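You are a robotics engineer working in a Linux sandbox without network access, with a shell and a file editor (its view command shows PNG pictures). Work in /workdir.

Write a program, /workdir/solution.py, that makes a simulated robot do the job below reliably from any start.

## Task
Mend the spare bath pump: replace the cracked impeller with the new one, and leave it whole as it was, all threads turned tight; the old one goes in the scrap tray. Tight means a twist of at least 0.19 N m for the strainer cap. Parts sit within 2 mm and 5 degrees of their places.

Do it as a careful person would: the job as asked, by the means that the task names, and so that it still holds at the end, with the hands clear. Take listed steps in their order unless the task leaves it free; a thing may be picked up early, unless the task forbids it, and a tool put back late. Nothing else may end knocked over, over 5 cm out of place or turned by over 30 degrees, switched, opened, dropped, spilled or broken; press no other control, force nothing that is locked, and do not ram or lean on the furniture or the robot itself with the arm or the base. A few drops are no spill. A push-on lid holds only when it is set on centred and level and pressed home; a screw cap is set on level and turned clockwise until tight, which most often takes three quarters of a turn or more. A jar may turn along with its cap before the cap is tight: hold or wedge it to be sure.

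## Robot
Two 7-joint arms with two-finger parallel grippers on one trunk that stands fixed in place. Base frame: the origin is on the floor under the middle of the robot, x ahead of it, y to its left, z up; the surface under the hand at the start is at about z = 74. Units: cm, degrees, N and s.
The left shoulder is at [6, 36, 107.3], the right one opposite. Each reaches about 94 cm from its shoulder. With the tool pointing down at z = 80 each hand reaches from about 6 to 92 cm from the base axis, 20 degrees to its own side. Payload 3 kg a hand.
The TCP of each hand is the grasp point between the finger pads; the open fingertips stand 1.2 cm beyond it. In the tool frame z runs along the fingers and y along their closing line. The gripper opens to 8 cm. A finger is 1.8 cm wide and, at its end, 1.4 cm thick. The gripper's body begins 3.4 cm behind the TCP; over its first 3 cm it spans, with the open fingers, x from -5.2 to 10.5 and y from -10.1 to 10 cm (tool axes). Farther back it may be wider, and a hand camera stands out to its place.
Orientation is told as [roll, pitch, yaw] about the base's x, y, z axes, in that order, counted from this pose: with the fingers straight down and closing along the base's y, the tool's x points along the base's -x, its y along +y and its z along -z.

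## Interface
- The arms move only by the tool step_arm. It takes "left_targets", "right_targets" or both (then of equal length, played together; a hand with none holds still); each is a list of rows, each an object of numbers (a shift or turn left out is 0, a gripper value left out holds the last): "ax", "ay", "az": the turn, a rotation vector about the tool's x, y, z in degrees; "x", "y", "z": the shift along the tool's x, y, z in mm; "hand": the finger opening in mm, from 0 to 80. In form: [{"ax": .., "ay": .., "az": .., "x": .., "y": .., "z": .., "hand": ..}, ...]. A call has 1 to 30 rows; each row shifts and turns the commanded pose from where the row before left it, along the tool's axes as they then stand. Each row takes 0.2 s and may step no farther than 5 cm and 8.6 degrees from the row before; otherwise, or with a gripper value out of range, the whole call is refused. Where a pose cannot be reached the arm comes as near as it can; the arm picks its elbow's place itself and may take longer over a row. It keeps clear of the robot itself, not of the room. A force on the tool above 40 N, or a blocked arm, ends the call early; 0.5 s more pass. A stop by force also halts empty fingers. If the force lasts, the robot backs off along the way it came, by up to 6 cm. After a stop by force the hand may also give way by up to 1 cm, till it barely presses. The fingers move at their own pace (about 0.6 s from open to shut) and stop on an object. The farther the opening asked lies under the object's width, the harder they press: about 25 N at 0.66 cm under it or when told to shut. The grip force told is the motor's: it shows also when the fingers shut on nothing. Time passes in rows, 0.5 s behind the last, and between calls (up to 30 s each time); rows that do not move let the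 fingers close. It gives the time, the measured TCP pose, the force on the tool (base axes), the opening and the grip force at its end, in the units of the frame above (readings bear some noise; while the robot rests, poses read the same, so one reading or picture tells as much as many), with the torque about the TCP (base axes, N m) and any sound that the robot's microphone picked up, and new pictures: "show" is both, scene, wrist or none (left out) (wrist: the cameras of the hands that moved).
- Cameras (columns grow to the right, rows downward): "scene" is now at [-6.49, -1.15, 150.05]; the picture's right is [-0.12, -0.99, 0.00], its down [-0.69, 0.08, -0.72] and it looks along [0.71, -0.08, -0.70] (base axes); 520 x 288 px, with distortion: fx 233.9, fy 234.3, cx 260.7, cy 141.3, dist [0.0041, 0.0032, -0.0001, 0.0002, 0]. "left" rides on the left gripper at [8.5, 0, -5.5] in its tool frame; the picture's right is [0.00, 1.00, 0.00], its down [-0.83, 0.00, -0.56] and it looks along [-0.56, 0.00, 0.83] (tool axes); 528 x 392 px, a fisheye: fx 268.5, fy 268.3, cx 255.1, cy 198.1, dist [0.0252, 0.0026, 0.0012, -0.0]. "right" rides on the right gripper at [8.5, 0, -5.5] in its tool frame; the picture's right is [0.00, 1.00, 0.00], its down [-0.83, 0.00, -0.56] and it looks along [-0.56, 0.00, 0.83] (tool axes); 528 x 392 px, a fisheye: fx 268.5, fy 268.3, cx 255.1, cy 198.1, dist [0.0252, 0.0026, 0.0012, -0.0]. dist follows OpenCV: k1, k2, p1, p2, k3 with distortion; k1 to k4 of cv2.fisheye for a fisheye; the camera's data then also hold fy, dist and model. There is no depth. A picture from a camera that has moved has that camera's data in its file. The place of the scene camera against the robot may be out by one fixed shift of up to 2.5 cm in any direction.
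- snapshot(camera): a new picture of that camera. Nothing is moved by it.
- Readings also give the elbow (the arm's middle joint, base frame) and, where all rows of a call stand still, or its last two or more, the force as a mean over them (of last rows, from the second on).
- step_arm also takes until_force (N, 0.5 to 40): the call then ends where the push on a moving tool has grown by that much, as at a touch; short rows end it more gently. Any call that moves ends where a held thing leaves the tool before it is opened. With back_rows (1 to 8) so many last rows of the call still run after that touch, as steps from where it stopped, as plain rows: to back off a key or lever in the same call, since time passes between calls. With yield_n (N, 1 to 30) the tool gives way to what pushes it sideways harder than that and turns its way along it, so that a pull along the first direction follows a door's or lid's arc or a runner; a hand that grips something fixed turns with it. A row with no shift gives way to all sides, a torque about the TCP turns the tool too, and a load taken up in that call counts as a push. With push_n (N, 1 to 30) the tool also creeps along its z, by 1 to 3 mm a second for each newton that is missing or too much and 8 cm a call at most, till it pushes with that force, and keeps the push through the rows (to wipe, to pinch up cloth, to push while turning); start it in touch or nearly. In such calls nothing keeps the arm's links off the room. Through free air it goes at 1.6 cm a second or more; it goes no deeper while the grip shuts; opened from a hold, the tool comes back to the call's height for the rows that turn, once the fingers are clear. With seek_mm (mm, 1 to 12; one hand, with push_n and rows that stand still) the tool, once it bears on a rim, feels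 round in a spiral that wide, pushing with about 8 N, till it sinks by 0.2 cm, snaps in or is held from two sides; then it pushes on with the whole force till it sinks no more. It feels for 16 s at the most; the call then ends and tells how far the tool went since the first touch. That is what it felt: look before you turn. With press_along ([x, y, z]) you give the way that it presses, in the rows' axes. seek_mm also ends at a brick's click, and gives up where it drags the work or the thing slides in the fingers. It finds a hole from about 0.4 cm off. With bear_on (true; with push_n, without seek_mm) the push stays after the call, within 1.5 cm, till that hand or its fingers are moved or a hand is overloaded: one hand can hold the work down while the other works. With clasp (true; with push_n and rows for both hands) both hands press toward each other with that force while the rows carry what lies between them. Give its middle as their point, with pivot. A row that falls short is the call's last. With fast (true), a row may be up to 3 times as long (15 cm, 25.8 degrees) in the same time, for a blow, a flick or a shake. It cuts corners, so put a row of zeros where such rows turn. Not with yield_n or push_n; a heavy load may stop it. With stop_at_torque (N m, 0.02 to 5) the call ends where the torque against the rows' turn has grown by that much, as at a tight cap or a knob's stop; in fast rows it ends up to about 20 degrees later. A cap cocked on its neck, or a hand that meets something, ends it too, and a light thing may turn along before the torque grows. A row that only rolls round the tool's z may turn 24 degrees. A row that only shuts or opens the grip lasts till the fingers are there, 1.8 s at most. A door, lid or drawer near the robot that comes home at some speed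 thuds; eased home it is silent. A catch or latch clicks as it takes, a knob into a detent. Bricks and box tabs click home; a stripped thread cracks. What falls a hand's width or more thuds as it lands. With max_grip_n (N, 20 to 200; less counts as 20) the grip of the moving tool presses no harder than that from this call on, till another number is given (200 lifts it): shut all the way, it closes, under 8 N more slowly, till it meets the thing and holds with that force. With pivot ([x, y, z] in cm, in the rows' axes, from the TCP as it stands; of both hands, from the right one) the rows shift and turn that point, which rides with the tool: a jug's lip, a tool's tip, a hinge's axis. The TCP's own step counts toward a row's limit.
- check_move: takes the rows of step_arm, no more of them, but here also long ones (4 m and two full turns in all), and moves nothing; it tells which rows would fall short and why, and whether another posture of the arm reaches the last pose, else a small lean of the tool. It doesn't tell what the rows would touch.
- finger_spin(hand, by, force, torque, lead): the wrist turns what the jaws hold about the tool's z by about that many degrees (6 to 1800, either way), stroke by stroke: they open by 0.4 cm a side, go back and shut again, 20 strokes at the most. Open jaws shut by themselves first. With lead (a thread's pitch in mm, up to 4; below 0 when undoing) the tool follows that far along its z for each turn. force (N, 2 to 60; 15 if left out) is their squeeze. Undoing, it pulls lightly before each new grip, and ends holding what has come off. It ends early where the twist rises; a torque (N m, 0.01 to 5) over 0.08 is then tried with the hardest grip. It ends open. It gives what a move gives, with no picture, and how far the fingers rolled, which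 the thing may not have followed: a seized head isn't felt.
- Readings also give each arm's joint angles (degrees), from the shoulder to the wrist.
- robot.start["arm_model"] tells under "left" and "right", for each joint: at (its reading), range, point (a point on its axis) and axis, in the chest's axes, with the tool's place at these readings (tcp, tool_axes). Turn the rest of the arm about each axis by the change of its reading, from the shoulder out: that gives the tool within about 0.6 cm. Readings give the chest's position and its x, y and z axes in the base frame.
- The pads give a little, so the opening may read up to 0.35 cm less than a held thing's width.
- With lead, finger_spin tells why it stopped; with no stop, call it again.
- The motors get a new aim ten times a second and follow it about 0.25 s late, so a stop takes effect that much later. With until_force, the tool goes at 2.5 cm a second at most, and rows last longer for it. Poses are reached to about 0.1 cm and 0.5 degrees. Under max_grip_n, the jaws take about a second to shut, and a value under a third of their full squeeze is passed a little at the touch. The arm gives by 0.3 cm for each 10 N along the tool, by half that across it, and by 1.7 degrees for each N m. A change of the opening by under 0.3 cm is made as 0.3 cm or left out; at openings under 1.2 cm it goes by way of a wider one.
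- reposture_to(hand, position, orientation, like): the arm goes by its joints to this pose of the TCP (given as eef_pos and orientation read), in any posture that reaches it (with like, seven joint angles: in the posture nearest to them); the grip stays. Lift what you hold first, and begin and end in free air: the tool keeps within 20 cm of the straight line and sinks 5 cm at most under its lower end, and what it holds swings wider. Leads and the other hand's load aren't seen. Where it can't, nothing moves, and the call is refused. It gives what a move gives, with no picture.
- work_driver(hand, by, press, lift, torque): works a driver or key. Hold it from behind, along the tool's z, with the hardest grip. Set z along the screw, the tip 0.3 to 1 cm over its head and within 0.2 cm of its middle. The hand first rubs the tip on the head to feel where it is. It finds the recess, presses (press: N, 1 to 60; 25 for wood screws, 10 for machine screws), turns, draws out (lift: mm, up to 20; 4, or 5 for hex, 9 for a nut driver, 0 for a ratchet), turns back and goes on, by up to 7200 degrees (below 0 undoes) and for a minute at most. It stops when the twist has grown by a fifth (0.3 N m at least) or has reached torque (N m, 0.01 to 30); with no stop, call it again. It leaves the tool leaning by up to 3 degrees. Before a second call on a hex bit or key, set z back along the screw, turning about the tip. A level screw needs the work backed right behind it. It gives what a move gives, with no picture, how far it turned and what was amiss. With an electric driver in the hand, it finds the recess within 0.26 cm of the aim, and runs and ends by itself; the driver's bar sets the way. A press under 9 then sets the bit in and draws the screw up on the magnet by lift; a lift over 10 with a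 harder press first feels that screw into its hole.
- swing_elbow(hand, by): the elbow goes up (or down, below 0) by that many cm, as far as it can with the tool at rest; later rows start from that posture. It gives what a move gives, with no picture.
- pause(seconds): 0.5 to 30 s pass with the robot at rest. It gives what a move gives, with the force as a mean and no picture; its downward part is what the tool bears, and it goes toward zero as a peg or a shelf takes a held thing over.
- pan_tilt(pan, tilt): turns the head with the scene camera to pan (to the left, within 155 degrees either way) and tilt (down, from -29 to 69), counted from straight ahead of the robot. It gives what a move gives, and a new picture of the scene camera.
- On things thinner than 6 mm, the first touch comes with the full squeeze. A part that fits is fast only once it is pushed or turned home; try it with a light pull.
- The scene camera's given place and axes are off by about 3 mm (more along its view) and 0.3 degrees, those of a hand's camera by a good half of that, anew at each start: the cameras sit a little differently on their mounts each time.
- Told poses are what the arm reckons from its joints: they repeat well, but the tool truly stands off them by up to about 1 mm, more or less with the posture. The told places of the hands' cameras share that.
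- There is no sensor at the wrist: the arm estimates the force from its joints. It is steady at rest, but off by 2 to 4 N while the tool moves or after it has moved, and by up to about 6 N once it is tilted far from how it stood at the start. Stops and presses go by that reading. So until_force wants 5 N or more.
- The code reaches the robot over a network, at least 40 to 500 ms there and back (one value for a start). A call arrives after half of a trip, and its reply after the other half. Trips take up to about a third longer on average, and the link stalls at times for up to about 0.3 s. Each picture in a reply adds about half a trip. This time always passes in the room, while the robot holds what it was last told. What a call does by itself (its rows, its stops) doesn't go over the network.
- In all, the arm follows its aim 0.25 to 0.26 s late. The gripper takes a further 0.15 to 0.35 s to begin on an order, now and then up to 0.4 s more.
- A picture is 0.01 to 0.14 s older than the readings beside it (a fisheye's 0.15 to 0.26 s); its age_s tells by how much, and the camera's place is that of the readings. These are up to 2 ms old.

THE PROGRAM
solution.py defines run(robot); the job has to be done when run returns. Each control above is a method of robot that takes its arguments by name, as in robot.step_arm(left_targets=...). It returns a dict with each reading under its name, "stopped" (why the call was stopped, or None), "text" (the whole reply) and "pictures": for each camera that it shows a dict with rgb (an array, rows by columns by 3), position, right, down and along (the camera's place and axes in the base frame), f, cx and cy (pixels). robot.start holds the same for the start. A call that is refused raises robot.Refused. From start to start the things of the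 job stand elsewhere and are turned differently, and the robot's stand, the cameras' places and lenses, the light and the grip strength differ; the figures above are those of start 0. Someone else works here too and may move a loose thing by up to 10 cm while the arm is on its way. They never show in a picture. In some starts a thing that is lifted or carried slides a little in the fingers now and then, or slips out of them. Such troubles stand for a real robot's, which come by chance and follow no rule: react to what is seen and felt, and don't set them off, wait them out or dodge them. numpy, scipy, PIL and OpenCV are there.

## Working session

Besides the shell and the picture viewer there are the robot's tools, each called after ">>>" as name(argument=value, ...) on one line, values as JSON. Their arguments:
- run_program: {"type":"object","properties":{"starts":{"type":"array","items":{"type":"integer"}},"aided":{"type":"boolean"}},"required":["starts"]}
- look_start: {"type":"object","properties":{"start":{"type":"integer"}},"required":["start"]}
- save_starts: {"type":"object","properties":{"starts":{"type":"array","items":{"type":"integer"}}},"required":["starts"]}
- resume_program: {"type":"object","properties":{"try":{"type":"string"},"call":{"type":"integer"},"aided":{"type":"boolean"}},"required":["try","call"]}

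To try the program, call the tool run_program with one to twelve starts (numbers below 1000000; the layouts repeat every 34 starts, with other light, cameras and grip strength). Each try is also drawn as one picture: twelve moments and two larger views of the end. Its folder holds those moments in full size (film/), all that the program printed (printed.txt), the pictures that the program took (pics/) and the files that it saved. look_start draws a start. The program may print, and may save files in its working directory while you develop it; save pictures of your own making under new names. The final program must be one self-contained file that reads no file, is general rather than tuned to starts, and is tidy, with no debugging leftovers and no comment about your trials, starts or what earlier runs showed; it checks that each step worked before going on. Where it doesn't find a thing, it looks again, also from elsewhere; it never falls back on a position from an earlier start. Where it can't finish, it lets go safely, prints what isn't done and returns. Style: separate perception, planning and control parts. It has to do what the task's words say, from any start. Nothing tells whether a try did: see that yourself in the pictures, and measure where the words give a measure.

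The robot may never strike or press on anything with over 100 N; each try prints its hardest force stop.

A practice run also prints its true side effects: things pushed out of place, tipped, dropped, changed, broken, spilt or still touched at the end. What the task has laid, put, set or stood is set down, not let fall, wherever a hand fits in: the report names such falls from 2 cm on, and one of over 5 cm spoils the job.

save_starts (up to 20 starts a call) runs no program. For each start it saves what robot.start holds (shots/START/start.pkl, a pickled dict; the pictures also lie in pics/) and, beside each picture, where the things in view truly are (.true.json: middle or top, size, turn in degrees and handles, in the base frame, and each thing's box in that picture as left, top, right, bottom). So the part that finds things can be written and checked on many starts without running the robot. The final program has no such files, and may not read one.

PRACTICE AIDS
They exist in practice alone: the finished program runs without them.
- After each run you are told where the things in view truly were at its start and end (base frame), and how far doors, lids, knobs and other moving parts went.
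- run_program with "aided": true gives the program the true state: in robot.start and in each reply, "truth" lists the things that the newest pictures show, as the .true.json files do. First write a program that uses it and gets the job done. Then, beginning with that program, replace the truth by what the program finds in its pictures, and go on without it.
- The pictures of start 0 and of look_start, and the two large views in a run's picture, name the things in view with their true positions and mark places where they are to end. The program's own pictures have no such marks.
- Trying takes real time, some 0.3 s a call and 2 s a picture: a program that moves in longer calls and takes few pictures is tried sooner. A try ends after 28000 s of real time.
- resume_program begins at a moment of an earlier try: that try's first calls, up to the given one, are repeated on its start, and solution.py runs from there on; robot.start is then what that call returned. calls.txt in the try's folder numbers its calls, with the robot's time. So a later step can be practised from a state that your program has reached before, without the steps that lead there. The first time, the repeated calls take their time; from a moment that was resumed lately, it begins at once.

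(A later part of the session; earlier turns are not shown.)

>>> run_program(starts=[125,126,127,128,129,130,132,133,134,135,136,137])

```text
start 125: the program ran to its end; ended at 720 s after 399 calls; force stops 0; side effects: none; picture: runs/047_start125/film.png
truly, at the start (base frame, cm): spare bath pump middle [71.2, 15.2, 78.1], turned 103.0 degrees; new impeller middle [71.2, 35.9, 75.9], turned 114.0 degrees; pump filter middle [72.2, 15.4, 83.8], turned 103.0 degrees; strainer cap middle [72.2, 15.4, 83.3], turned 103.0 degrees; pump scrap top [65.1, -17.3, 74.4], turned 79.0 degrees; scrap tray middle [65.1, -17.3, 74.8], turned 79.0 degrees; yellow t-shirt middle [42.2, 46.6, 77.2], its own corners (two of the hem, then the upper outer ends) [[50.1, 47.0, 74.1], [42.9, 46.2, 74.1], [37.3, 56.4, 74.1], [47.7, 38.9, 74.1]], the middle of its top edge [33.8, 48.8, 74.5], 20% lying open; blue shorts middle [43.1, -34.6, 77.4], its own corners (two of the hem, then the upper outer ends) [[47.7, -35.6, 74.1], [46.8, -22.6, 74.1], [36.4, -22.7, 74.5], [33.8, -37.6, 74.2]], the middle of its top edge [41.1, -27.0, 74.1], 18% lying open; spare bath pump leaflet middle [36.6, 8.3, 87.3], turned 93.0 degrees; spares dish middle [71.2, 35.9, 74.8], turned 114.0 degrees
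truly, at the end (base frame, cm): spare bath pump middle [71.1, 14.9, 78.1], turned 105.0 degrees; pump filter middle [72.1, 15.2, 83.8], turned 108.0 degrees; strainer cap middle [72.1, 15.1, 83.3], turned 163.0 degrees; cracked impeller middle [64.8, -17.2, 75.9], turned 14.0 degrees; pump scrap top [65.1, -17.3, 74.4], turned 79.0 degrees; blue shorts middle [43.1, -34.6, 77.4], its own corners (two of the hem, then the upper outer ends) [[47.7, -35.6, 74.1], [46.8, -22.6, 74.1], [36.4, -22.7, 74.5], [33.8, -37.6, 74.2]], the middle of its top edge [41.1, -27.0, 74.1], 18% lying open; yellow t-shirt middle [42.2, 46.6, 77.2], its own corners (two of the hem, then the upper outer ends) [[50.1, 47.0, 74.1], [42.9, 46.2, 74.1], [37.3, 56.4, 74.1], [47.7, 38.9, 74.1]], the middle of its top edge [33.8, 48.8, 74.5], 20% lying open; spares dish middle [71.2, 35.9, 74.8], turned 114.0 degrees
the cap is home and bore a twist of 0.43 N m
The pump is mended.

start 126: the program ran to its end; ended at 627 s after 407 calls; force stops 0; side effects: none; picture: runs/047_start126/film.png
truly, at the start (base frame, cm): spare bath pump middle [66.6, 5.7, 78.1], turned 136.0 degrees; new impeller middle [67.9, 21.6, 75.9], turned 78.0 degrees; pump filter middle [67.3, 6.5, 83.8], turned 136.0 degrees; strainer cap middle [67.3, 6.5, 83.3], turned 136.0 degrees; pump scrap top [68.7, -24.0, 74.4], turned 105.0 degrees; yellow t-shirt middle [42.2, 36.6, 77.2], its own corners (two of the hem, then the upper outer ends) [[50.1, 37.0, 74.1], [42.9, 36.2, 74.1], [37.3, 46.4, 74.1], [47.7, 28.9, 74.1]], the middle of its top edge [33.8, 38.8, 74.5], 20% lying open; spares dish middle [67.9, 21.6, 74.8], turned 78.0 degrees; scrap tray middle [68.7, -24.0, 74.8], turned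 105.0 degrees; spare bath pump leaflet middle [35.4, -1.5, 87.3], turned 92.0 degrees; blue shorts middle [43.2, -44.6, 77.4], its own corners (two of the hem, then the upper outer ends) [[47.7, -45.6, 74.1], [46.8, -32.6, 74.1], [36.4, -32.7, 74.5], [33.8, -47.6, 74.2]], the middle of its top edge [41.1, -37.0, 74.1], 18% lying open
truly, at the end (base frame, cm): spare bath pump middle [66.5, 5.4, 78.1], turned 137.0 degrees; pump filter middle [67.2, 6.2, 83.8], turned 141.0 degrees; strainer cap middle [67.2, 6.2, 83.3], turned 143.0 degrees; cracked impeller middle [68.4, -24.0, 75.9], turned -75.0 degrees; pump scrap top [68.7, -24.0, 74.4], turned 105.0 degrees; blue shorts middle [43.2, -44.6, 77.4], its own corners (two of the hem, then the upper outer ends) [[47.7, -45.6, 74.1], [46.8, -32.6, 74.1], [36.4, -32.7, 74.5], [33.8, -47.6, 74.2]], the middle of its top edge [41.1, -37.0, 74.1], 18% lying open; yellow t-shirt middle [42.2, 36.6, 77.2], its own corners (two of the hem, then the upper outer ends) [[50.1, 37.0, 74.1], [42.9, 36.2, 74.1], [37.3, 46.4, 74.1], [47.7, 28.9, 74.1]], the middle of its top edge [33.8, 38.8, 74.5], 20% lying open; scrap tray middle [68.7, -24.0, 74.8], turned 105.0 degrees; spares dish middle [67.9, 21.6, 74.8], turned 78.0 degrees
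the cap is home and bore a twist of 0.64 N m
The pump is mended.

start 127: the program ran to its end; ended at 691 s after 443 calls; force stops 0; side effects: none; picture: runs/047_start127/film.png
truly, at the start (base frame, cm): spare bath pump middle [61.1, 9.7, 78.1], turned 134.0 degrees; new impeller middle [62.9, 37.5, 75.9], turned 95.0 degrees; pump filter middle [61.8, 10.4, 83.8], turned 134.0 degrees; strainer cap middle [61.8, 10.4, 83.3], turned 134.0 degrees; pump scrap top [66.4, -12.3, 74.4], turned 97.0 degrees; spare bath pump leaflet middle [38.7, 8.4, 87.3], turned 88.0 degrees; spares dish middle [62.9, 37.5, 74.8], turned 95.0 degrees; yellow t-shirt middle [42.2, 46.6, 77.2], its own corners (two of the hem, then the upper outer ends) [[50.1, 47.0, 74.1], [42.9, 46.2, 74.1], [37.3, 56.4, 74.1], [47.7, 38.9, 74.1]], the middle of its top edge [33.8, 48.8, 74.5], 20% lying open; blue shorts middle [43.1, -34.6, 77.4], its own corners (two of the hem, then the upper outer ends) [[47.7, -35.6, 74.1], [46.8, -22.7, 74.1], [36.4, -22.8, 74.5], [33.8, -37.6, 74.2]], the middle of its top edge [41.1, -27.0, 74.1], 18% lying open; scrap tray middle [66.4, -12.3, 74.8], turned 97.0 degrees
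truly, at the end (base frame, cm): spare bath pump middle [60.9, 9.7, 78.1], turned 132.0 degrees; pump filter middle [61.7, 10.5, 83.8], turned 123.0 degrees; strainer cap middle [61.7, 10.4, 83.3], turned -170.0 degrees; cracked impeller middle [66.2, -12.5, 75.9], turned -135.0 degrees; pump scrap top [66.4, -12.3, 74.4], turned 97.0 degrees; blue shorts middle [43.1, -34.6, 77.4], its own corners (two of the hem, then the upper outer ends) [[47.7, -35.6, 74.1], [46.8, -22.7, 74.1], [36.4, -22.8, 74.5], [33.8, -37.6, 74.2]], the middle of its top edge [41.1, -27.0, 74.1], 18% lying open; yellow t-shirt middle [42.2, 46.6, 77.2], its own corners (two of the hem, then the upper outer ends) [[50.1, 47.0, 74.1], [42.9, 46.2, 74.1], [37.3, 56.4, 74.1], [47.7, 38.9, 74.1]], the middle of its top edge [33.8, 48.8, 74.5], 20% lying open; spares dish middle [62.9, 37.5, 74.8], turned 95.0 degrees
the strainer cap slipped from the fingers
the cap is home and bore a twist of 0.59 N m
The pump is mended.

start 128: the program ran to its end; ended at 657 s after 363 calls; force stops 0; side effects: none; picture: runs/047_start128/film.png
truly, at the start (base frame, cm): spare bath pump middle [47.5, 11.5, 78.1], turned -102.0 degrees; new impeller middle [65.5, -19.8, 75.9], turned -68.0 degrees; pump cover middle [46.5, 11.7, 82.9], turned -102.0 degrees; pump filter middle [46.5, 11.7, 83.8], turned -102.0 degrees; strainer cap middle [46.5, 11.7, 83.3], turned -102.0 degrees; pump scrap top [64.6, 28.4, 74.4], turned -112.0 degrees; scrap tray middle [64.6, 28.4, 74.8], turned -112.0 degrees; spares dish middle [65.5, -19.8, 74.8], turned -68.0 degrees; spare bath pump leaflet middle [89.7, 7.4, 87.3], turned -95.0 degrees
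truly, at the end (base frame, cm): spare bath pump middle [47.5, 11.5, 78.1], turned -101.0 degrees; pump cover middle [46.5, 11.7, 82.9], turned -86.0 degrees; pump filter middle [46.6, 11.7, 83.8], turned -85.0 degrees; strainer cap middle [46.5, 11.7, 83.3], turned -41.0 degrees; cracked impeller middle [64.8, 28.4, 75.9], turned -106.0 degrees; pump scrap top [64.6, 28.4, 74.4], turned -112.0 degrees; scrap tray middle [64.6, 28.4, 74.8], turned -112.0 degrees; spares dish middle [65.5, -19.8, 74.8], turned -68.0 degrees
the cover came out with the filter, so they go back in together
the cap is home and bore a twist of 0.52 N m
The pump is mended.

start 129: the program ran to its end; ended at 609 s after 391 calls; force stops 0; side effects: none; picture: runs/047_start129/film.png
truly, at the start (base frame, cm): spare bath pump middle [69.5, 9.3, 78.1], turned -120.0 degrees; new impeller middle [82.1, -25.4, 75.9], turned -119.0 degrees; pump filter middle [68.6, 9.8, 83.8], turned -120.0 degrees; strainer cap middle [68.6, 9.8, 83.3], turned -120.0 degrees; pump scrap top [78.9, 25.5, 74.4], turned -85.0 degrees; spares dish middle [82.1, -25.4, 74.8], turned -119.0 degrees; scrap tray middle [78.9, 25.5, 74.8], turned -85.0 degrees
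truly, at the end (base frame, cm): spare bath pump middle [69.5, 9.1, 78.1], turned -120.0 degrees; pump filter middle [68.7, 9.7, 83.8], turned -119.0 degrees; strainer cap middle [68.6, 9.7, 83.3], turned -119.0 degrees; cracked impeller middle [79.3, 25.5, 75.9], turned -179.0 degrees; pump scrap top [78.9, 25.5, 74.4], turned -85.0 degrees
the cap is home and bore a twist of 0.49 N m
The pump is mended.

start 130: the program ran to its end; ended at 683 s after 429 calls; force stops 0; side effects: none; picture: runs/047_start130/film.png
truly, at the start (base frame, cm): spare bath pump middle [71.8, 2.6, 78.1], turned 31.0 degrees; new impeller middle [78.7, 22.9, 75.9], turned 106.0 degrees; pump filter middle [72.4, 1.7, 83.8], turned 31.0 degrees; strainer cap middle [72.4, 1.7, 83.3], turned 31.0 degrees; pump scrap top [78.2, -25.3, 74.4], turned 61.0 degrees; spare bath pump leaflet middle [51.2, -4.6, 87.3], turned 102.0 degrees; yellow t-shirt middle [52.2, 36.6, 77.2], its own corners (two of the hem, then the upper outer ends) [[60.1, 37.0, 74.1], [52.9, 36.2, 74.1], [47.3, 46.4, 74.1], [57.7, 28.9, 74.1]], the middle of its top edge [43.8, 38.8, 74.5], 20% lying open; blue shorts middle [53.2, -44.5, 77.4], its own corners (two of the hem, then the upper outer ends) [[57.7, -45.6, 74.1], [56.8, -32.6, 74.1], [46.4, -32.7, 74.5], [43.8, -47.5, 74.2]], the middle of its top edge [51.1, -37.0, 74.1], 18% lying open; scrap tray middle [78.2, -25.3, 74.8], turned 61.0 degrees; spares dish middle [78.7, 22.9, 74.8], turned 106.0 degrees
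truly, at the end (base frame, cm): spare bath pump middle [72.2, 2.3, 78.1], turned 28.0 degrees; pump cover middle [72.7, 1.4, 82.9], turned 21.0 degrees; pump filter middle [72.7, 1.4, 83.8], turned 19.0 degrees; strainer cap middle [72.7, 1.4, 83.3], turned 86.0 degrees; cracked impeller middle [78.4, -25.2, 75.9], turned -164.0 degrees; pump scrap top [78.2, -25.3, 74.4], turned 61.0 degrees; yellow t-shirt middle [52.2, 36.6, 77.2], its own corners (two of the hem, then the upper outer ends) [[60.1, 37.0, 74.1], [52.9, 36.2, 74.1], [47.3, 46.4, 74.1], [57.7, 28.9, 74.1]], the middle of its top edge [43.8, 38.8, 74.5], 20% lying open; blue shorts middle [53.2, -44.5, 77.4], its own corners (two of the hem, then the upper outer ends) [[57.7, -45.6, 74.1], [56.8, -32.6, 74.1], [46.4, -32.7, 74.5], [43.8, -47.5, 74.2]], the middle of its top edge [51.1, -37.0, 74.1], 18% lying open
the cap is home and bore a twist of 0.51 N m
The pump is mended.

start 132: the program ran to its end; ended at 601 s after 395 calls; force stops 0; side effects: none; picture: runs/047_start132/film.png
truly, at the start (base frame, cm): spare bath pump middle [72.2, -4.9, 78.1], turned 145.0 degrees; new impeller middle [76.7, 14.9, 75.9], turned 65.0 degrees; pump filter middle [72.8, -4.0, 83.8], turned 145.0 degrees; strainer cap middle [72.8, -4.0, 83.3], turned 145.0 degrees; pump scrap top [73.0, -29.9, 74.4], turned 69.0 degrees; yellow t-shirt middle [47.2, 31.6, 77.2], its own corners (two of the hem, then the upper outer ends) [[55.1, 32.0, 74.1], [47.9, 31.2, 74.1], [42.3, 41.4, 74.1], [52.7, 23.9, 74.1]], the middle of its top edge [38.8, 33.8, 74.5], 20% lying open; spares dish middle [76.7, 14.9, 74.8], turned 65.0 degrees; blue shorts middle [48.1, -49.6, 77.4], its own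 corners (two of the hem, then the upper outer ends) [[52.7, -50.6, 74.1], [51.8, -37.7, 74.1], [41.4, -37.8, 74.5], [38.8, -52.6, 74.2]], the middle of its top edge [46.1, -42.0, 74.1], 18% lying open; spare bath pump leaflet middle [41.4, -8.6, 87.3], turned 91.0 degrees; scrap tray middle [73.0, -29.9, 74.8], turned 69.0 degrees
truly, at the end (base frame, cm): spare bath pump middle [72.4, -4.9, 78.1], turned 144.0 degrees; pump filter middle [73.0, -4.0, 83.8], turned 141.0 degrees; strainer cap middle [73.0, -4.0, 83.3], turned 144.0 degrees; cracked impeller middle [72.8, -29.7, 75.9], turned -151.0 degrees; pump scrap top [73.0, -29.9, 74.4], turned 69.0 degrees; yellow t-shirt middle [47.2, 31.6, 77.2], its own corners (two of the hem, then the upper outer ends) [[55.1, 32.0, 74.1], [47.9, 31.2, 74.1], [42.3, 41.4, 74.1], [52.7, 23.9, 74.1]], the middle of its top edge [38.8, 33.8, 74.5], 20% lying open; blue shorts middle [48.1, -49.6, 77.4], its own corners (two of the hem, then the upper outer ends) [[52.7, -50.6, 74.1], [51.8, -37.7, 74.1], [41.4, -37.8, 74.5], [38.8, -52.6, 74.2]], the middle of its top edge [46.1, -42.0, 74.1], 18% lying open; scrap tray middle [73.0, -29.9, 74.8], turned 69.0 degrees; spare bath pump leaflet middle [41.4, -8.6, 87.3], turned 91.0 degrees
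the cap is home and bore a twist of 0.48 N m
The pump is mended.

start 133: the program ran to its end; ended at 589 s after 394 calls; force stops 0; side effects: none; picture: runs/047_start133/film.png
truly, at the start (base frame, cm): spare bath pump middle [69.6, 2.9, 78.1], turned 73.0 degrees; new impeller middle [70.3, 23.9, 75.9], turned 106.0 degrees; pump filter middle [70.6, 2.6, 83.8], turned 73.0 degrees; strainer cap middle [70.6, 2.6, 83.3], turned 73.0 degrees; pump scrap top [64.9, -23.1, 74.4], turned 64.0 degrees; scrap tray middle [64.9, -23.1, 74.8], turned 64.0 degrees; spare bath pump leaflet middle [38.4, -2.2, 87.3], turned 97.0 degrees; blue shorts middle [43.1, -44.6, 77.4], its own corners (two of the hem, then the upper outer ends) [[47.7, -45.6, 74.1], [46.8, -32.7, 74.1], [36.4, -32.8, 74.5], [33.8, -47.6, 74.2]], the middle of its top edge [41.1, -37.0, 74.1], 18% lying open; yellow t-shirt middle [42.2, 36.6, 77.2], its own corners (two of the hem, then the upper outer ends) [[50.1, 37.0, 74.1], [42.9, 36.2, 74.1], [37.3, 46.4, 74.1], [47.7, 28.9, 74.1]], the middle of its top edge [33.8, 38.8, 74.5], 20% lying open; spares dish middle [70.3, 23.9, 74.8], turned 106.0 degrees
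truly, at the end (base frame, cm): spare bath pump middle [69.8, 3.0, 78.1], turned 76.0 degrees; pump filter middle [70.8, 2.8, 83.8], turned 87.0 degrees; strainer cap middle [70.8, 2.7, 83.3], turned 77.0 degrees; cracked impeller middle [64.8, -23.2, 75.9], turned 30.0 degrees; pump scrap top [64.9, -23.1, 74.4], turned 64.0 degrees; blue shorts middle [43.1, -44.6, 77.4], its own corners (two of the hem, then the upper outer ends) [[47.7, -45.6, 74.1], [46.8, -32.7, 74.1], [36.4, -32.8, 74.5], [33.8, -47.6, 74.2]], the middle of its top edge [41.1, -37.0, 74.1], 18% lying open; yellow t-shirt middle [42.2, 36.6, 77.2], its own corners (two of the hem, then the upper outer ends) [[50.1, 37.0, 74.1], [42.9, 36.2, 74.1], [37.3, 46.4, 74.1], [47.7, 28.9, 74.1]], the middle of its top edge [33.8, 38.8, 74.5], 20% lying open; scrap tray middle [64.9, -23.1, 74.8], turned 64.0 degrees; spares dish middle [70.3, 23.9, 74.8], turned 106.0 degrees
the cap is home and bore a twist of 0.64 N m
The pump is mended.

start 134: the program ran to its end; ended at 754 s after 429 calls; force stops 0; side effects: none; picture: runs/047_start134/film.png
truly, at the start (base frame, cm): spare bath pump middle [75.2, -2.1, 78.1], turned 121.0 degrees; new impeller middle [70.7, 16.8, 75.9], turned 75.0 degrees; pump filter middle [76.1, -1.5, 83.8], turned 121.0 degrees; strainer cap middle [76.1, -1.5, 83.3], turned 121.0 degrees; pump scrap top [67.5, -35.4, 74.4], turned 71.0 degrees; spare bath pump leaflet middle [45.3, -10.3, 87.3], turned 97.0 degrees; yellow t-shirt middle [47.2, 31.6, 77.2], its own corners (two of the hem, then the upper outer ends) [[55.1, 32.0, 74.1], [47.9, 31.2, 74.1], [42.3, 41.4, 74.1], [52.7, 23.9, 74.1]], the middle of its top edge [38.8,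 33.8, 74.5], 20% lying open; spares dish middle [70.7, 16.8, 74.8], turned 75.0 degrees; scrap tray middle [67.5, -35.4, 74.8], turned 71.0 degrees
truly, at the end (base frame, cm): spare bath pump middle [75.4, -2.0, 78.1], turned 121.0 degrees; pump filter middle [76.2, -1.4, 83.8], turned 121.0 degrees; strainer cap middle [76.3, -1.4, 83.3], turned 179.0 degrees; cracked impeller middle [67.4, -35.8, 75.9], turned -136.0 degrees; pump scrap top [67.5, -35.4, 74.4], turned 71.0 degrees; yellow t-shirt middle [47.2, 31.6, 77.2], its own corners (two of the hem, then the upper outer ends) [[55.1, 32.0, 74.1], [47.9, 31.2, 74.1], [42.3, 41.4, 74.1], [52.7, 23.9, 74.1]], the middle of its top edge [38.8, 33.8, 74.5], 20% lying open; blue shorts middle [48.1, -49.6, 77.4], its own corners (two of the hem, then the upper outer ends) [[52.7, -50.6, 74.1], [51.8, -37.7, 74.1], [41.4, -37.8, 74.5], [38.8, -52.6, 74.2]], the middle of its top edge [46.1, -42.0, 74.1], 18% lying open; scrap tray middle [67.5, -35.4, 74.8], turned 71.0 degrees; spare bath pump leaflet middle [45.3, -10.3, 87.3], turned 97.0 degrees
the cap is home and bore a twist of 0.49 N m
The pump is mended.

start 135: the program ran to its end; ended at 644 s after 368 calls; force stops 0; side effects: none; picture: runs/047_start135/film.png
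truly, at the start (base frame, cm): spare bath pump middle [61.4, 4.7, 78.1], turned -133.0 degrees; new impeller middle [70.0, -19.7, 75.9], turned -96.0 degrees; pump cover middle [60.6, 5.4, 82.9], turned -133.0 degrees; pump filter middle [60.6, 5.4, 83.8], turned -133.0 degrees; strainer cap middle [60.6, 5.4, 83.3], turned -133.0 degrees; pump scrap top [63.8, 22.2, 74.4], turned -81.0 degrees; scrap tray middle [63.8, 22.2, 74.8], turned -81.0 degrees; spares dish middle [70.0, -19.7, 74.8], turned -96.0 degrees; blue shorts middle [91.9, 44.6, 77.4], its own corners (two of the hem, then the upper outer ends) [[87.3, 45.6, 74.1], [88.2, 32.7, 74.1], [98.6, 32.8, 74.5], [101.2, 47.6, 74.2]], the middle of its top edge [93.9, 37.0, 74.1], 18% lying open
truly, at the end (base frame, cm): spare bath pump middle [61.2, 4.6, 78.1], turned -135.0 degrees; pump cover middle [60.5, 5.3, 82.9], turned -141.0 degrees; pump filter middle [60.5, 5.3, 83.8], turned -135.0 degrees; strainer cap middle [60.5, 5.3, 83.3], turned -77.0 degrees; cracked impeller middle [63.9, 22.0, 75.9], turned -73.0 degrees; pump scrap top [63.8, 22.2, 74.4], turned -81.0 degrees; scrap tray middle [63.8, 22.2, 74.8], turned -81.0 degrees
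the cap is home and bore a twist of 0.58 N m
The pump is mended.

start 136: the program ran to its end; ended at 661 s after 409 calls; force stops 0; side effects: none; picture: runs/047_start136/film.png
truly, at the start (base frame, cm): spare bath pump middle [65.2, -7.9, 78.1], turned 65.0 degrees; new impeller middle [71.1, 15.0, 75.9], turned 93.0 degrees; pump filter middle [66.1, -8.3, 83.8], turned 65.0 degrees; strainer cap middle [66.1, -8.3, 83.3], turned 65.0 degrees; pump scrap top [64.4, -40.1, 74.4], turned 85.0 degrees; scrap tray middle [64.4, -40.1, 74.8], turned 85.0 degrees; spare bath pump leaflet middle [41.8, -11.4, 87.3], turned 77.0 degrees; blue shorts middle [43.2, -54.6, 77.4], its own corners (two of the hem, then the upper outer ends) [[47.7, -55.6, 74.1], [46.8, -42.6, 74.1], [36.4, -42.7, 74.5], [33.8, -57.6, 74.2]], the middle of its top edge [41.1, -47.0, 74.1], 18% lying open; yellow t-shirt middle [42.2, 26.6, 77.2], its own corners (two of the hem, then the upper outer ends) [[50.1, 27.0, 74.1], [42.9, 26.2, 74.1], [37.3, 36.4, 74.1], [47.7, 18.9, 74.1]], the middle of its top edge [33.8, 28.8, 74.5], 20% lying open; spares dish middle [71.1, 15.0, 74.8], turned 93.0 degrees
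truly, at the end (base frame, cm): spare bath pump middle [64.9, -8.1, 78.1], turned 66.0 degrees; pump filter middle [65.9, -8.6, 83.8], turned 75.0 degrees; strainer cap middle [65.9, -8.5, 83.3], turned 67.0 degrees; cracked impeller middle [64.3, -39.9, 75.9], turned 28.0 degrees; pump scrap top [64.4, -40.1, 74.4], turned 85.0 degrees; yellow t-shirt middle [42.2, 26.6, 77.2], its own corners (two of the hem, then the upper outer ends) [[50.1, 27.0, 74.1], [42.9, 26.2, 74.1], [37.3, 36.4, 74.1], [47.7, 18.9, 74.1]], the middle of its top edge [33.8, 28.8, 74.5], 20% lying open; blue shorts middle [43.2, -54.6, 77.4], its own corners (two of the hem, then the upper outer ends) [[47.7, -55.6, 74.1], [46.8, -42.6, 74.1], [36.4, -42.7, 74.5], [33.8, -57.6, 74.2]], the middle of its top edge [41.1, -47.0, 74.1], 18% lying open; scrap tray middle [64.4, -40.1, 74.8], turned 85.0 degrees; spare bath pump leaflet middle [41.8, -11.4, 87.3], turned 77.0 degrees
the cap is home and bore a twist of 0.45 N m
The pump is mended.

start 137: the program ran to its end; ended at 651 s after 452 calls; force stops 0; side effects: none; picture: runs/047_start137/film.png
truly, at the start (base frame, cm): spare bath pump middle [74.2, -4.2, 78.1], turned 78.0 degrees; new impeller middle [81.9, 27.8, 75.9], turned 111.0 degrees; pump filter middle [75.2, -4.5, 83.8], turned 78.0 degrees; strainer cap middle [75.2, -4.5, 83.3], turned 78.0 degrees; pump scrap top [73.0, -23.9, 74.4], turned 111.0 degrees; yellow t-shirt middle [52.2, 41.6, 77.2], its own corners (two of the hem, then the upper outer ends) [[60.1, 42.0, 74.1], [52.9, 41.2, 74.1], [47.3, 51.4, 74.1], [57.7, 33.9, 74.1]], the middle of its top edge [43.8, 43.8, 74.5], 20% lying open; spare bath pump leaflet middle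 [50.0, 3.2, 87.3], turned 89.0 degrees; blue shorts middle [53.1, -39.5, 77.4], its own corners (two of the hem, then the upper outer ends) [[57.7, -40.6, 74.1], [56.8, -27.6, 74.1], [46.4, -27.7, 74.5], [43.8, -42.5, 74.2]], the middle of its top edge [51.1, -32.0, 74.1], 18% lying open; spares dish middle [81.9, 27.8, 74.8], turned 111.0 degrees; scrap tray middle [73.0, -23.9, 74.8], turned 111.0 degrees
truly, at the end (base frame, cm): spare bath pump middle [74.2, -4.3, 78.1], turned 78.0 degrees; pump filter middle [75.2, -4.6, 83.8], turned 88.0 degrees; strainer cap middle [75.3, -4.5, 83.3], turned 85.0 degrees; cracked impeller middle [72.6, -23.8, 75.9], turned 115.0 degrees; pump scrap top [73.0, -23.9, 74.4], turned 111.0 degrees; blue shorts middle [53.1, -39.5, 77.4], its own corners (two of the hem, then the upper outer ends) [[57.7, -40.6, 74.1], [56.8, -27.6, 74.1], [46.4, -27.7, 74.5], [43.8, -42.5, 74.2]], the middle of its top edge [51.1, -32.0, 74.1], 18% lying open; yellow t-shirt middle [52.2, 41.6, 77.2], its own corners (two of the hem, then the upper outer ends) [[60.1, 42.0, 74.1], [52.9, 41.2, 74.1], [47.3, 51.4, 74.1], [57.7, 33.9, 74.1]], the middle of its top edge [43.8, 43.8, 74.5], 20% lying open
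the strainer cap slipped from the fingers
the cap is home and bore a twist of 0.52 N m
the cracked impeller slipped from the fingers
The pump is mended.
```

View /workdir/runs/047_start137/film.png

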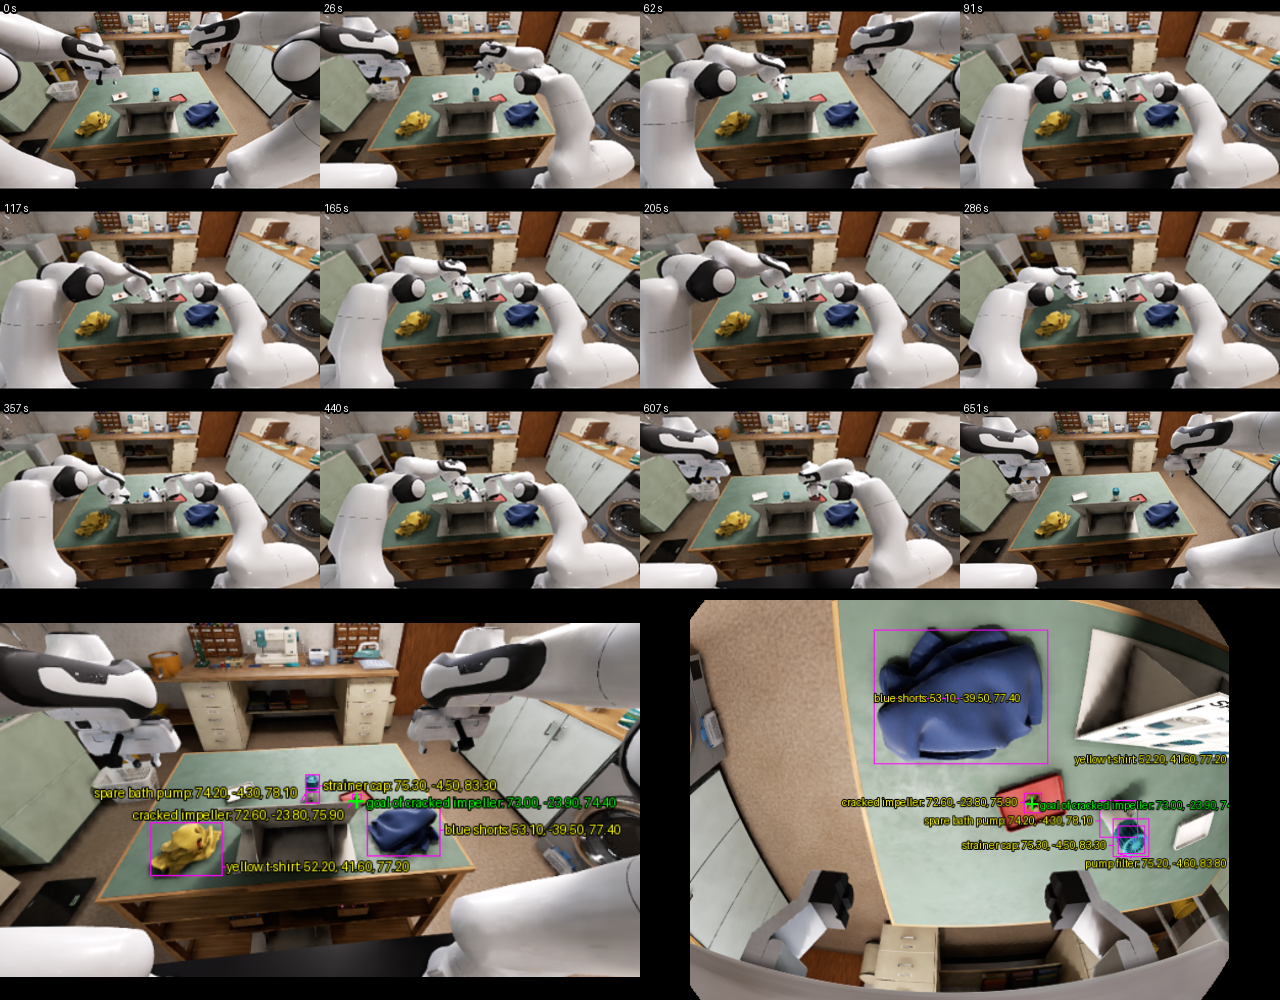

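View /workdir/runs/047_start127/film.png

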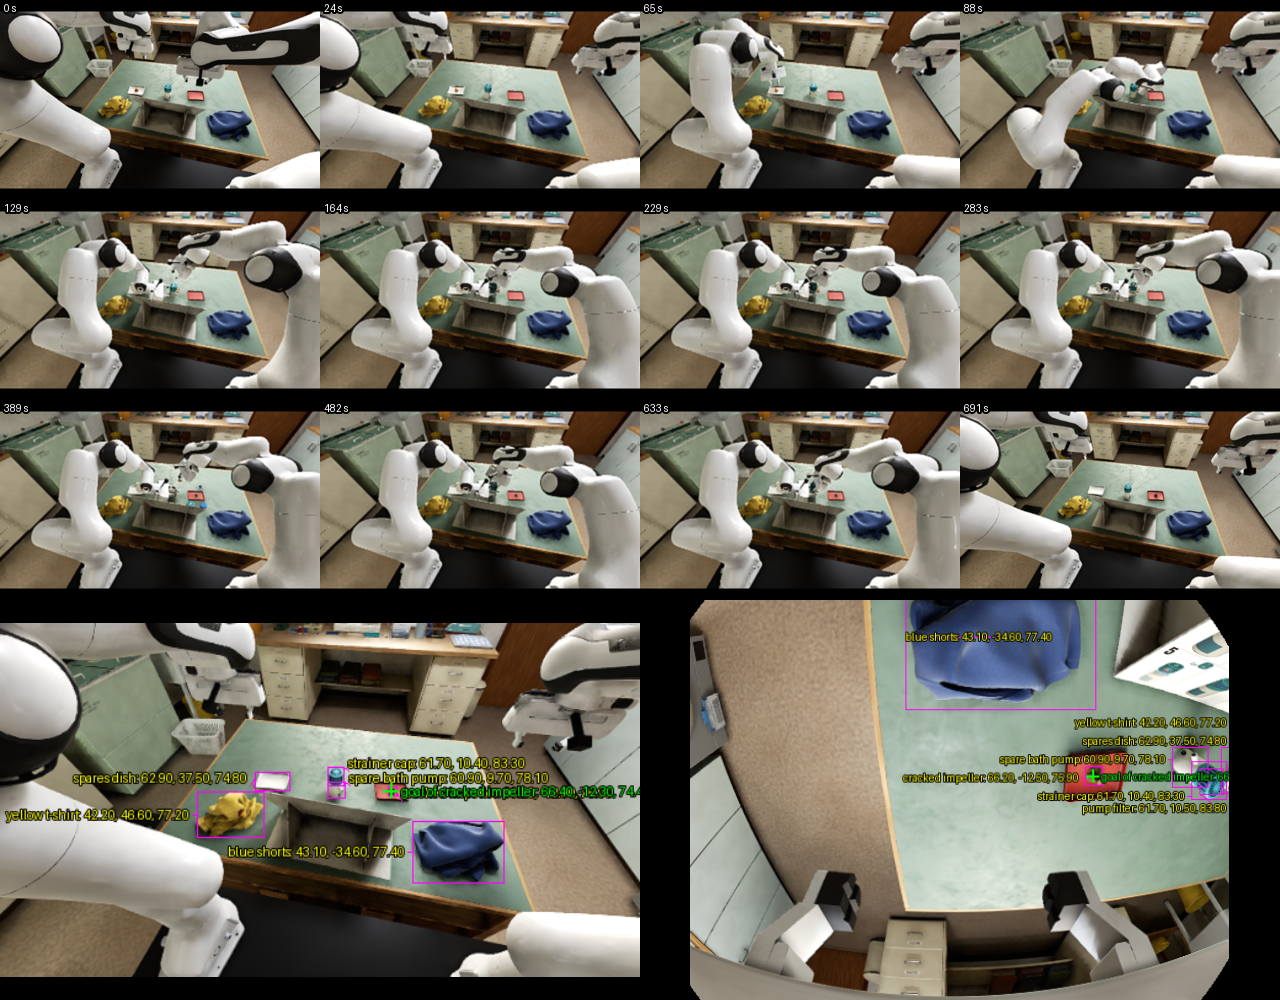

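View /workdir/runs/047_start128/film.png

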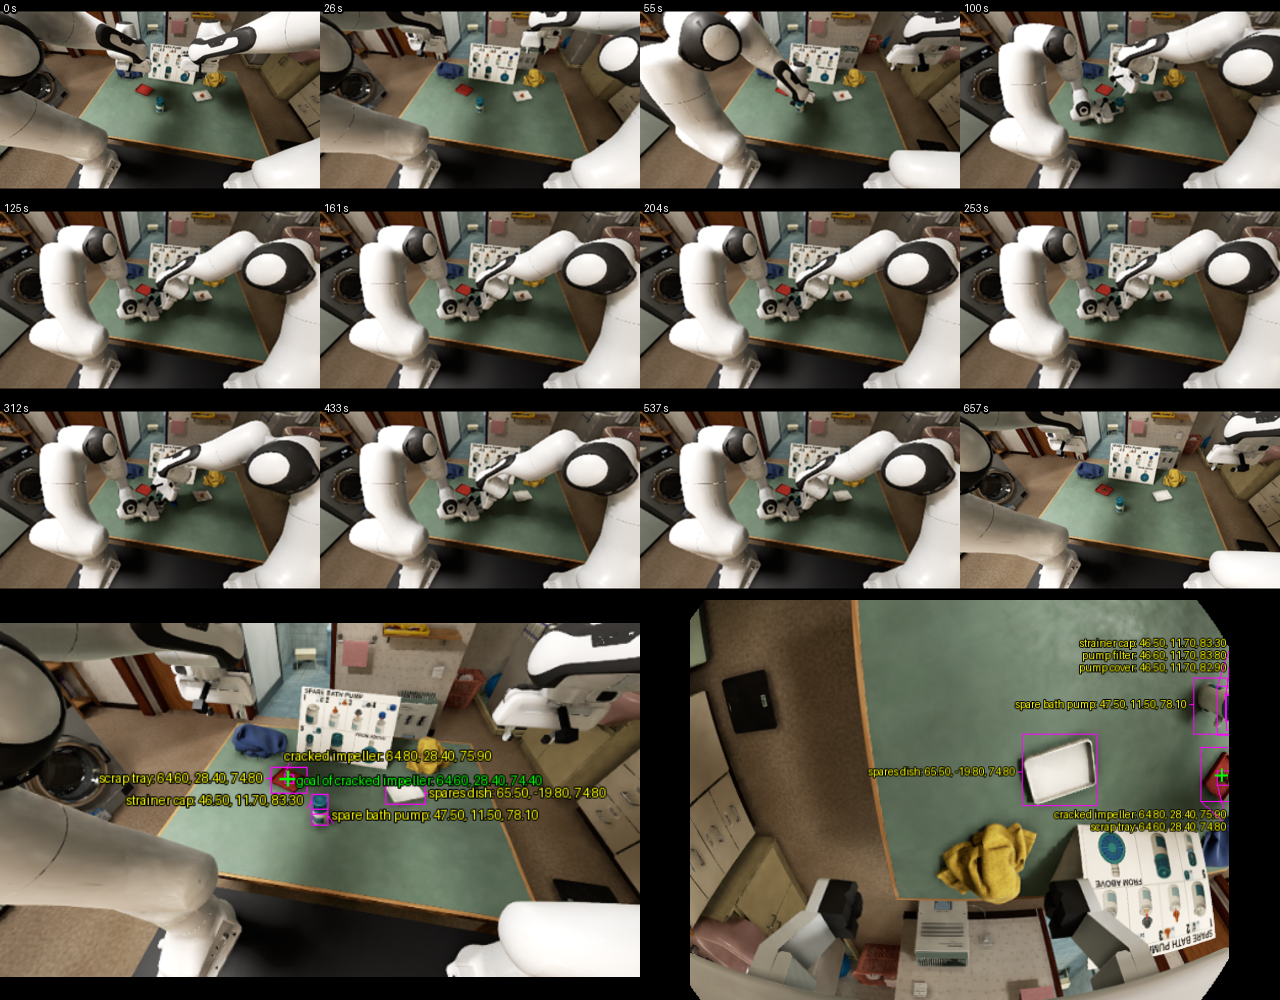

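```bash
cd /workdir && ls runs/047_start137 && for s in 127 128 137; do echo "== $s"; cat runs/047_start$s/printed.txt; grep -niE "thud|sound|heard|left the|slip" runs/047_start$s/calls.txt | cut -c1-260; done; head -c 900 runs/047_start137/calls.txt; cat src/[a-d]_*.py | cmp - solution.py && echo "solution.py is the final build"
```

```text
calls.txt
film
film.png
pics
printed.txt
solution.py
== 127
the strainer cap slipped from the fingers
the cap is home and bore a twist of 0.59 N m
The pump is mended.
== 128
the cover came out with the filter, so they go back in together
the cap is home and bore a twist of 0.52 N m
The pump is mended.
== 137
the strainer cap slipped from the fingers
the cap is home and bore a twist of 0.52 N m
the cracked impeller slipped from the fingers
The pump is mended.
1 1.0 s step_arm
2 1.7 s step_arm
3 3.0 s step_arm
4 4.2 s step_arm
5 5.3 s step_arm
6 5.4 s snapshot
7 7.0 s step_arm
8 7.0 s snapshot
9 8.5 s step_arm
10 8.5 s snapshot
11 11.1 s step_arm
12 12.7 s reposture_to
13 14.6 s step_arm
14 14.7 s snapshot
15 17.0 s step_arm
16 17.0 s snapshot
17 19.0 s step_arm
18 19.0 s snapshot
19 20.8 s step_arm
20 21.7 s reposture_to
21 25.7 s step_arm
22 27.2 s reposture_to
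23 27.3 s snapshot
24 32.7 s step_arm
25 33.5 s reposture_to
26 37.5 s step_arm
27 38.6 s reposture_to
28 38.6 s snapshot
29 40.2 s step_arm
30 42.9 s step_arm
31 43.0 s snapshot
32 44.7 s step_arm
33 45.6 s step_arm
34 48.3 s step_arm
35 49.8 s step_arm
36 51.0 s step_arm
37 51.9 s step_arm
38 53.7 s step_arm
39 54.6 s reposture_to
40 54.7 s snapshot
41 56.7 s step_arm
42 58.6 s step_arm
43 59.5 s reposture_to
44 59.5 s snapshot
45 61.1 s step_arm
46 61.9 s reposture_to
47 61.9 s snasolution.py is the final build
```

```bash
cd /workdir && sed -n 1575,1895p solution.py
```

```text
        if not self.pump_in_place():
            return False
        holder.open(8.0)
        self.travel(holder, raised(backed_off(self.station.hold_pose(self.layout.pump)), 14.0))
        if self.approach_pump(holder, 4.0):
            holder.settle()
            if self.approach_pump(holder, 0.0) and holder.grip(PUMP):
                self.holder = holder
                return True
        self.withdraw(holder)
        return False

    def withdraw(self, holder):
        holder.open(8.0)
        self.holder = None
        away = max(0.0, 4.3 - length(holder.pose[:2] - self.layout.pump))
        holder.move(backed_off(holder.pose, away), stride=1.0)
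        holder.move(at_height(holder.pose, HOLD_HEIGHT + 14.0))

    def release_pump(self):
        self.travel(self.worker, raised(self.pump_pose(PUMP), 11.0))
        self.withdraw(self.holder)

    def return_pump(self):
        for _ in range(5):
            self.find_pump()
            place, turn = self.home[0], wrap(self.home[1] - self.layout.barb)
            if length(place - self.layout.pump) < 1.5 and abs(turn) < 10.0:
                return
            solids = furniture(self.layout) + loose_solids(self.layout)
            grasp = plan_transfer(self.arms.values(), self.layout.pump, place, turn, solids)
            if grasp is None:
                break
            self.shift_pump(self.hands[grasp[0]], grasp[1], place, turn)
        raise Trouble("the pump could not be put back")

    # ---- the cap's thread ----

    def sight(self, shape, foot):
        """From above the pump: where a part in it stands, or None."""
        self.travel(self.worker, raised(self.pump_pose(PUMP)))
        return locate(self.worker.look(), shape, foot, self.layout.pump, 1.5)

    def gauge(self, part):
        """How far above its seat the holder's camera sees a part, against what it saw before the pump was opened.
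        An impeller sits too deep for that."""
        if part in (OLD, NEW):
            return 0.0
        foot, _ = find_height(self.holder.look(), SHAPES[part], part.seat, self.layout.pump)
        return foot - self.seated.setdefault(part, foot)

    def grip_cap(self, turn, rise):
        worker = self.worker
        pose = raised(self.pump_pose(PUMP, turn), rise)
        worker.open(CAP.opening)
        if worker.pose[2] > pose[2] + 2.0:
            self.travel(worker, raised(pose))
            gripped = self.grasp(worker, PUMP, pose, loose=False)
        else:
            worker.move(pose)
            gripped = worker.grip(CAP)
        if not gripped:
            raise Trouble("the fingers did not close on the cap")

    def cap_is_free(self):
        """Pull lightly on the cap: one that is off its thread comes up with the hand."""
        worker = self.worker
        pose, before = worker.pose, worker.read("eef_pos")[2]
        worker.go(raised(pose, 0.6), stride=0.2)
        if worker.read("eef_pos")[2] - before > 0.45:
            return True
        worker.go(pose, stride=0.2)
        return False

    def unscrew(self):
        """Turn the cap off its thread; it stays in the worker's fingers."""
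        place = self.sight(SHAPES[PUMP], TABLE)
        if place is None:
            raise Trouble("the cap is not where the holder should have it")
        self.layout.pump = place
        rise = max(0.0, self.gauge(PUMP))
        for _ in range(30):
            self.grip_cap(-STROKE / 2, rise)
            rise = min(rise + PITCH * STROKE / 360.0, THREAD_LENGTH)
            self.worker.go(raised(self.pump_pose(PUMP, STROKE / 2), rise), turn=6.0)
            if rise > THREAD_LENGTH - 0.12 and self.cap_is_free():
                self.stack[-1] = self.worker.load = CAP
                return
        raise Trouble("the cap does not come off")

    def twist_on(self):
        """Turn the cap on degree by degree, and return the twist that builds up.

        Each wrist's estimate wanders with side loads, so only what both feel, in opposite senses, counts."""
        hands = (self.worker, self.holder)
        before = np.array([hand.twist() for hand in hands])
        for step in range(1, 8):
            self.worker.go(self.worker.pose - [0, 0, 0, 1.0, 0])
            twist = min((np.array([hand.twist() for hand in hands]) - before) * [1, -1])
            if twist > TIGHT or twist < 0.06 * (step - 2):
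                break
        return twist

    def screw_on(self):
        """Turn the cap until it stands firm; returns the twist that it bore, or 0."""
        worker, rise = self.worker, THREAD_LENGTH
        for _ in range(28):
            self.grip_cap(STROKE / 2, rise)
            rise = max(rise - PITCH * STROKE / 360.0, 0.0)
            end = raised(self.pump_pose(PUMP, -STROKE / 2), rise - 0.1)
            pace = 3.0 if rise < 0.2 else 6.0
            while worker.pose[3] > end[3] + 1.0 and worker.go(end, turn=pace, stop_at_torque=0.35):
                twist = self.twist_on()
                if twist > TIGHT:
                    return twist
        return 0.0

    def close_pump(self):
        """Put the cap on and turn it tight. A cap that ends up too high comes off again for another go."""
        for _ in range(3):
            self.put_in(CAP)
            twist = self.screw_on()
            self.stack[-1] = PUMP
            self.worker.open(CAP.opening)
            self.worker.move(raised(self.worker.pose))
            if twist and self.gauge(PUMP) < 0.16:
                print(f"the cap is home and bore a twist of {twist:.2f} N m")
                return
            self.unscrew()
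            self.take_out(CAP)
        raise Trouble("the cap does not get tight")

    # ---- the parts inside ----

    def over_pump(self, part, turn=0.0):
        """The pose in which a carried part hangs clear above the pump."""
        return at_height(self.pump_pose(part, turn), self.pump_height() + part.grasp + SAG + 1.5)

    def on_pump(self, part):
        """Where a part sits in the pump or lies askew on it, or None."""
        place = self.sight(SHAPES[part], part.seat)
        if place is None:
            place = find_patch(self.worker.look(), COLOURS[part], part.seat + part.height, self.layout.pump, 3.5)
        return place

    def grasp_in_pump(self, part):
        self.worker.open(part.opening)
        place = self.sight(SHAPES[part], part.seat)
        above = self.gauge(part)
        pose = raised(self.pump_pose(part), above if above > SEAT_PLAY else 0.0)
        return self.grasp(self.worker, part, pose if place is None else joined(place, *pose[2:]), loose=False)

    def grasp_askew(self, part, turn):
        """Shut the wide open jaws on whatever of a part stands out above the pump."""
        worker = self.worker
        worker.open(8.0)
        place = self.on_pump(part)
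        if place is None:
            return False
        pose = joined(place, *raised(self.pump_pose(part, turn), 0.7)[2:])
        self.travel(worker, raised(pose))
        if worker.feel(pose, 8.0) < 1.5 and (worker.grip(part) or worker.opening > part.width):
            return True
        worker.open(8.0)
        worker.move(raised(worker.pose))
        return False

    def take_out(self, part):
        """Take a part from the pump and set it down. If it is hard to get, it lies askew or has fallen off."""
        worker = self.worker
        for turn in (0.0, STROKE / 2, -STROKE / 2) * 2:
            try:
                if worker.load is part or (self.grasp_askew(part, turn) if turn else self.grasp_in_pump(part)):
                    self.stack.remove(part)
                    self.lift(worker, part, max(self.over_pump(part)[2] - worker.pose[2], CARRY))
                    if part is OLD and OLD not in self.station.spots:
                        self.put_in_tray(worker)
                    else:
                        self.put_aside(worker, part)
                elif turn < 0 and self.search(part, self.layout.pump):
                    self.stack.remove(part)
            except Slipped as slip:
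                print(slip)
                self.recover(worker, part)
            if part not in self.stack:
                return
        raise Trouble(f"the {part.name} could not be taken out")

    def cover_came_along(self):
        """The cover may cling to the filter. Then the filter has met the table early, and the cover's seat is empty."""
        stood = self.worker.stood.get(FILTER)
        early = stood is not None and stood[2] > TABLE + FILTER.grasp + 0.6
        return early and self.sight(SHAPES[COVER], COVER.seat) is None

    def has_sagged(self, part, short):
        """Whether a part that stopped the hand short has slid down in the fingers, and so is in its seat."""
        view = self.worker.look()
        seated, caught = (find_round(view, SHAPES[part], part.seat + rise, self.worker.pose[:2], 0.15)[1]
                          for rise in (0.0, short))
        return seated > max(caught, SHAPES[part].least_fit / 2)

    def insert(self, part):
        """Lower the carried part into its seat and let go, trying a little to each side if it catches."""
        worker = self.worker
        hover = self.over_pump(part, STROKE / 2 * (part is CAP))
        self.travel(worker, hover)
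        for nudge in [np.zeros(2), *circle((0, 0), 0.15, 4), *circle((0, 0), 0.3, 6)]:
            goal = joined(hover[:2] + nudge, part.seat + part.grasp, *hover[3:])
            worker.move(at_height(goal, worker.pose[2]))
            short = worker.feel(raised(goal, -0.2), 12.0) - 0.2
            if short < SHORTFALL.get(part, 0.3) or short > 0.75 and self.has_sagged(part, short):
                worker.open(part.opening)
                self.stack.append(part)
                return True
            worker.move(raised(worker.pose, 0.8), stride=0.5)
        worker.move(at_height(hover, worker.pose[2]))
        worker.move(hover, stride=1.0)
        return False

    def sits_home(self, part):
        worker = self.worker
        worker.move(at_height(worker.pose, max(worker.pose[2], part.seat + part.grasp + HOVER)))
        place = self.sight(SHAPES[part], part.seat)
        return place is not None and length(place - self.layout.pump) < 0.4 and self.gauge(part) < SEAT_PLAY

    def rescue(self, part):
        """Let go of the pump to bring a part that lies out of the worker's reach near to it."""
        pose, _ = plan_spot(self.worker.arm, part, self.layout.pump, self.station.work_azimuth,
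                            self.obstacles(self.worker, part))
        if pose is None:
            raise Trouble(f"there is no free spot for the {part.name}")
        self.release_pump()
        self.fetch(part, pose[:2])
        for _ in range(3):
            if self.hold_pump():
                self.seated.clear()
                return
            self.find_pump()
        raise Trouble("the pump could not be taken hold of again")

    def put_in(self, part):
        """Seat a part and see that it sits home. A cap that went on straight is left between the open jaws."""
        worker = self.worker
        for _ in range(8):
            if part in self.stack:
                if self.sits_home(part):
                    return
                self.take_out(part)
            try:
                if not self.take(worker, part):
                    self.rescue(part)
                elif not self.insert(part):
                    self.put_aside(worker, part)
                elif part is CAP:
                    return
            except Slipped as slip:
                print(slip)
                self.recover(worker, part)
        raise Trouble(f"the {part.name} does not go into its seat")

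    # ---- the job ----

    def take_apart(self):
        self.unscrew()
        self.take_out(CAP)
        self.take_out(FILTER)
        if self.cover_came_along():
            print("the cover came out with the filter, so they go back in together")
            self.stack.remove(COVER)
            self.layout.parts[PAIR] = self.layout.parts.pop(FILTER)
        else:
            self.take_out(COVER)
        self.take_out(OLD)

    def build_up(self):
        for part in (NEW, PAIR) if PAIR in self.layout.parts else (NEW, COVER, FILTER):
            self.put_in(part)

    def clear_up(self):
        self.release_pump()
        self.scrap()
        if self.home:
            self.return_pump()
        for hand in self.hands.values():
            self.rest(hand)

    def let_go(self):
        """Leave the work safely: what is carried is set down, and the hands open and draw back."""
        for hand in sorted(self.hands.values(), key=lambda hand: hand is self.holder):
            with suppress(Trouble):
                if hand.load in LOOSE_PARTS:
                    self.put_aside(hand, hand.load)
            with suppress(Trouble):
                if hand is self.holder:
                    self.withdraw(hand)
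                elif hand.load:
                    hand.feel(at_height(hand.pose, TABLE + hand.load.grasp - 0.5), 6.0)
                hand.open(max(hand.opening, min(hand.opening + 2.0, 8.0)))
                hand.feel(raised(hand.pose, min(HOVER, max(0.0, TRAVEL - hand.pose[2]))), 15.0)
                self.rest(hand)

    def steps(self):
        return [("find the things on the table", self.survey),
                ("take hold of the pump", self.prepare),
                ("take the cracked impeller out", self.take_apart),
                ("fit the new impeller, the cover and the filter", self.build_up),
                ("turn the strainer cap tight", self.close_pump),
                ("leave the cracked impeller in the scrap tray and the pump in its place", self.clear_up)]


def run(robot):
    job = Job(robot)
    steps = job.steps()
    for done, (_, step) in enumerate(steps):
        try:
            step()
        except Exception as trouble:    # whatever the trouble, the hands have to let go
            print(f"Stopped: {trouble}. Not done: {'; '.join(name for name, _ in steps[done:])}.")
            job.let_go()
            return
    print("The pump is mended.")
```

```bash
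cd /workdir && ls runs/047_start137/pics | head -8; ls runs/047_start137/pics | grep -c png; cat runs/047_start137/pics/$(ls runs/047_start137/pics | grep json | sed -n 20p) | head -c 700; echo; for s in 125 126 127 128 129 130 132 133 134 135 136 137; do cmp runs/047_start$s/solution.py solution.py; echo -n "$s:$(ls runs/047_start$s/pics | grep -c png) "; done
```

```text
000_left.json
000_left.png
000_right.json
000_right.png
000_scene.json
000_scene.png
007_left.json
007_left.png
63
{"position": [70.62, -0.83, 99.04], "right": [-0.9959, 0.09, 0.0055], "down": [0.0901, 0.9954, 0.0325], "along": [-0.0025, 0.0328, -0.9995], "f": 268.5, "cx": 255.1, "cy": 198.1, "fy": 268.3, "dist": [0.0252, 0.0026, 0.0012, -0.0], "model": "fisheye", "age_s": 0.244}
125:52 126:52 127:54 128:46 129:52 130:55 132:52 133:52 134:55 135:45 136:55 137:63 
```

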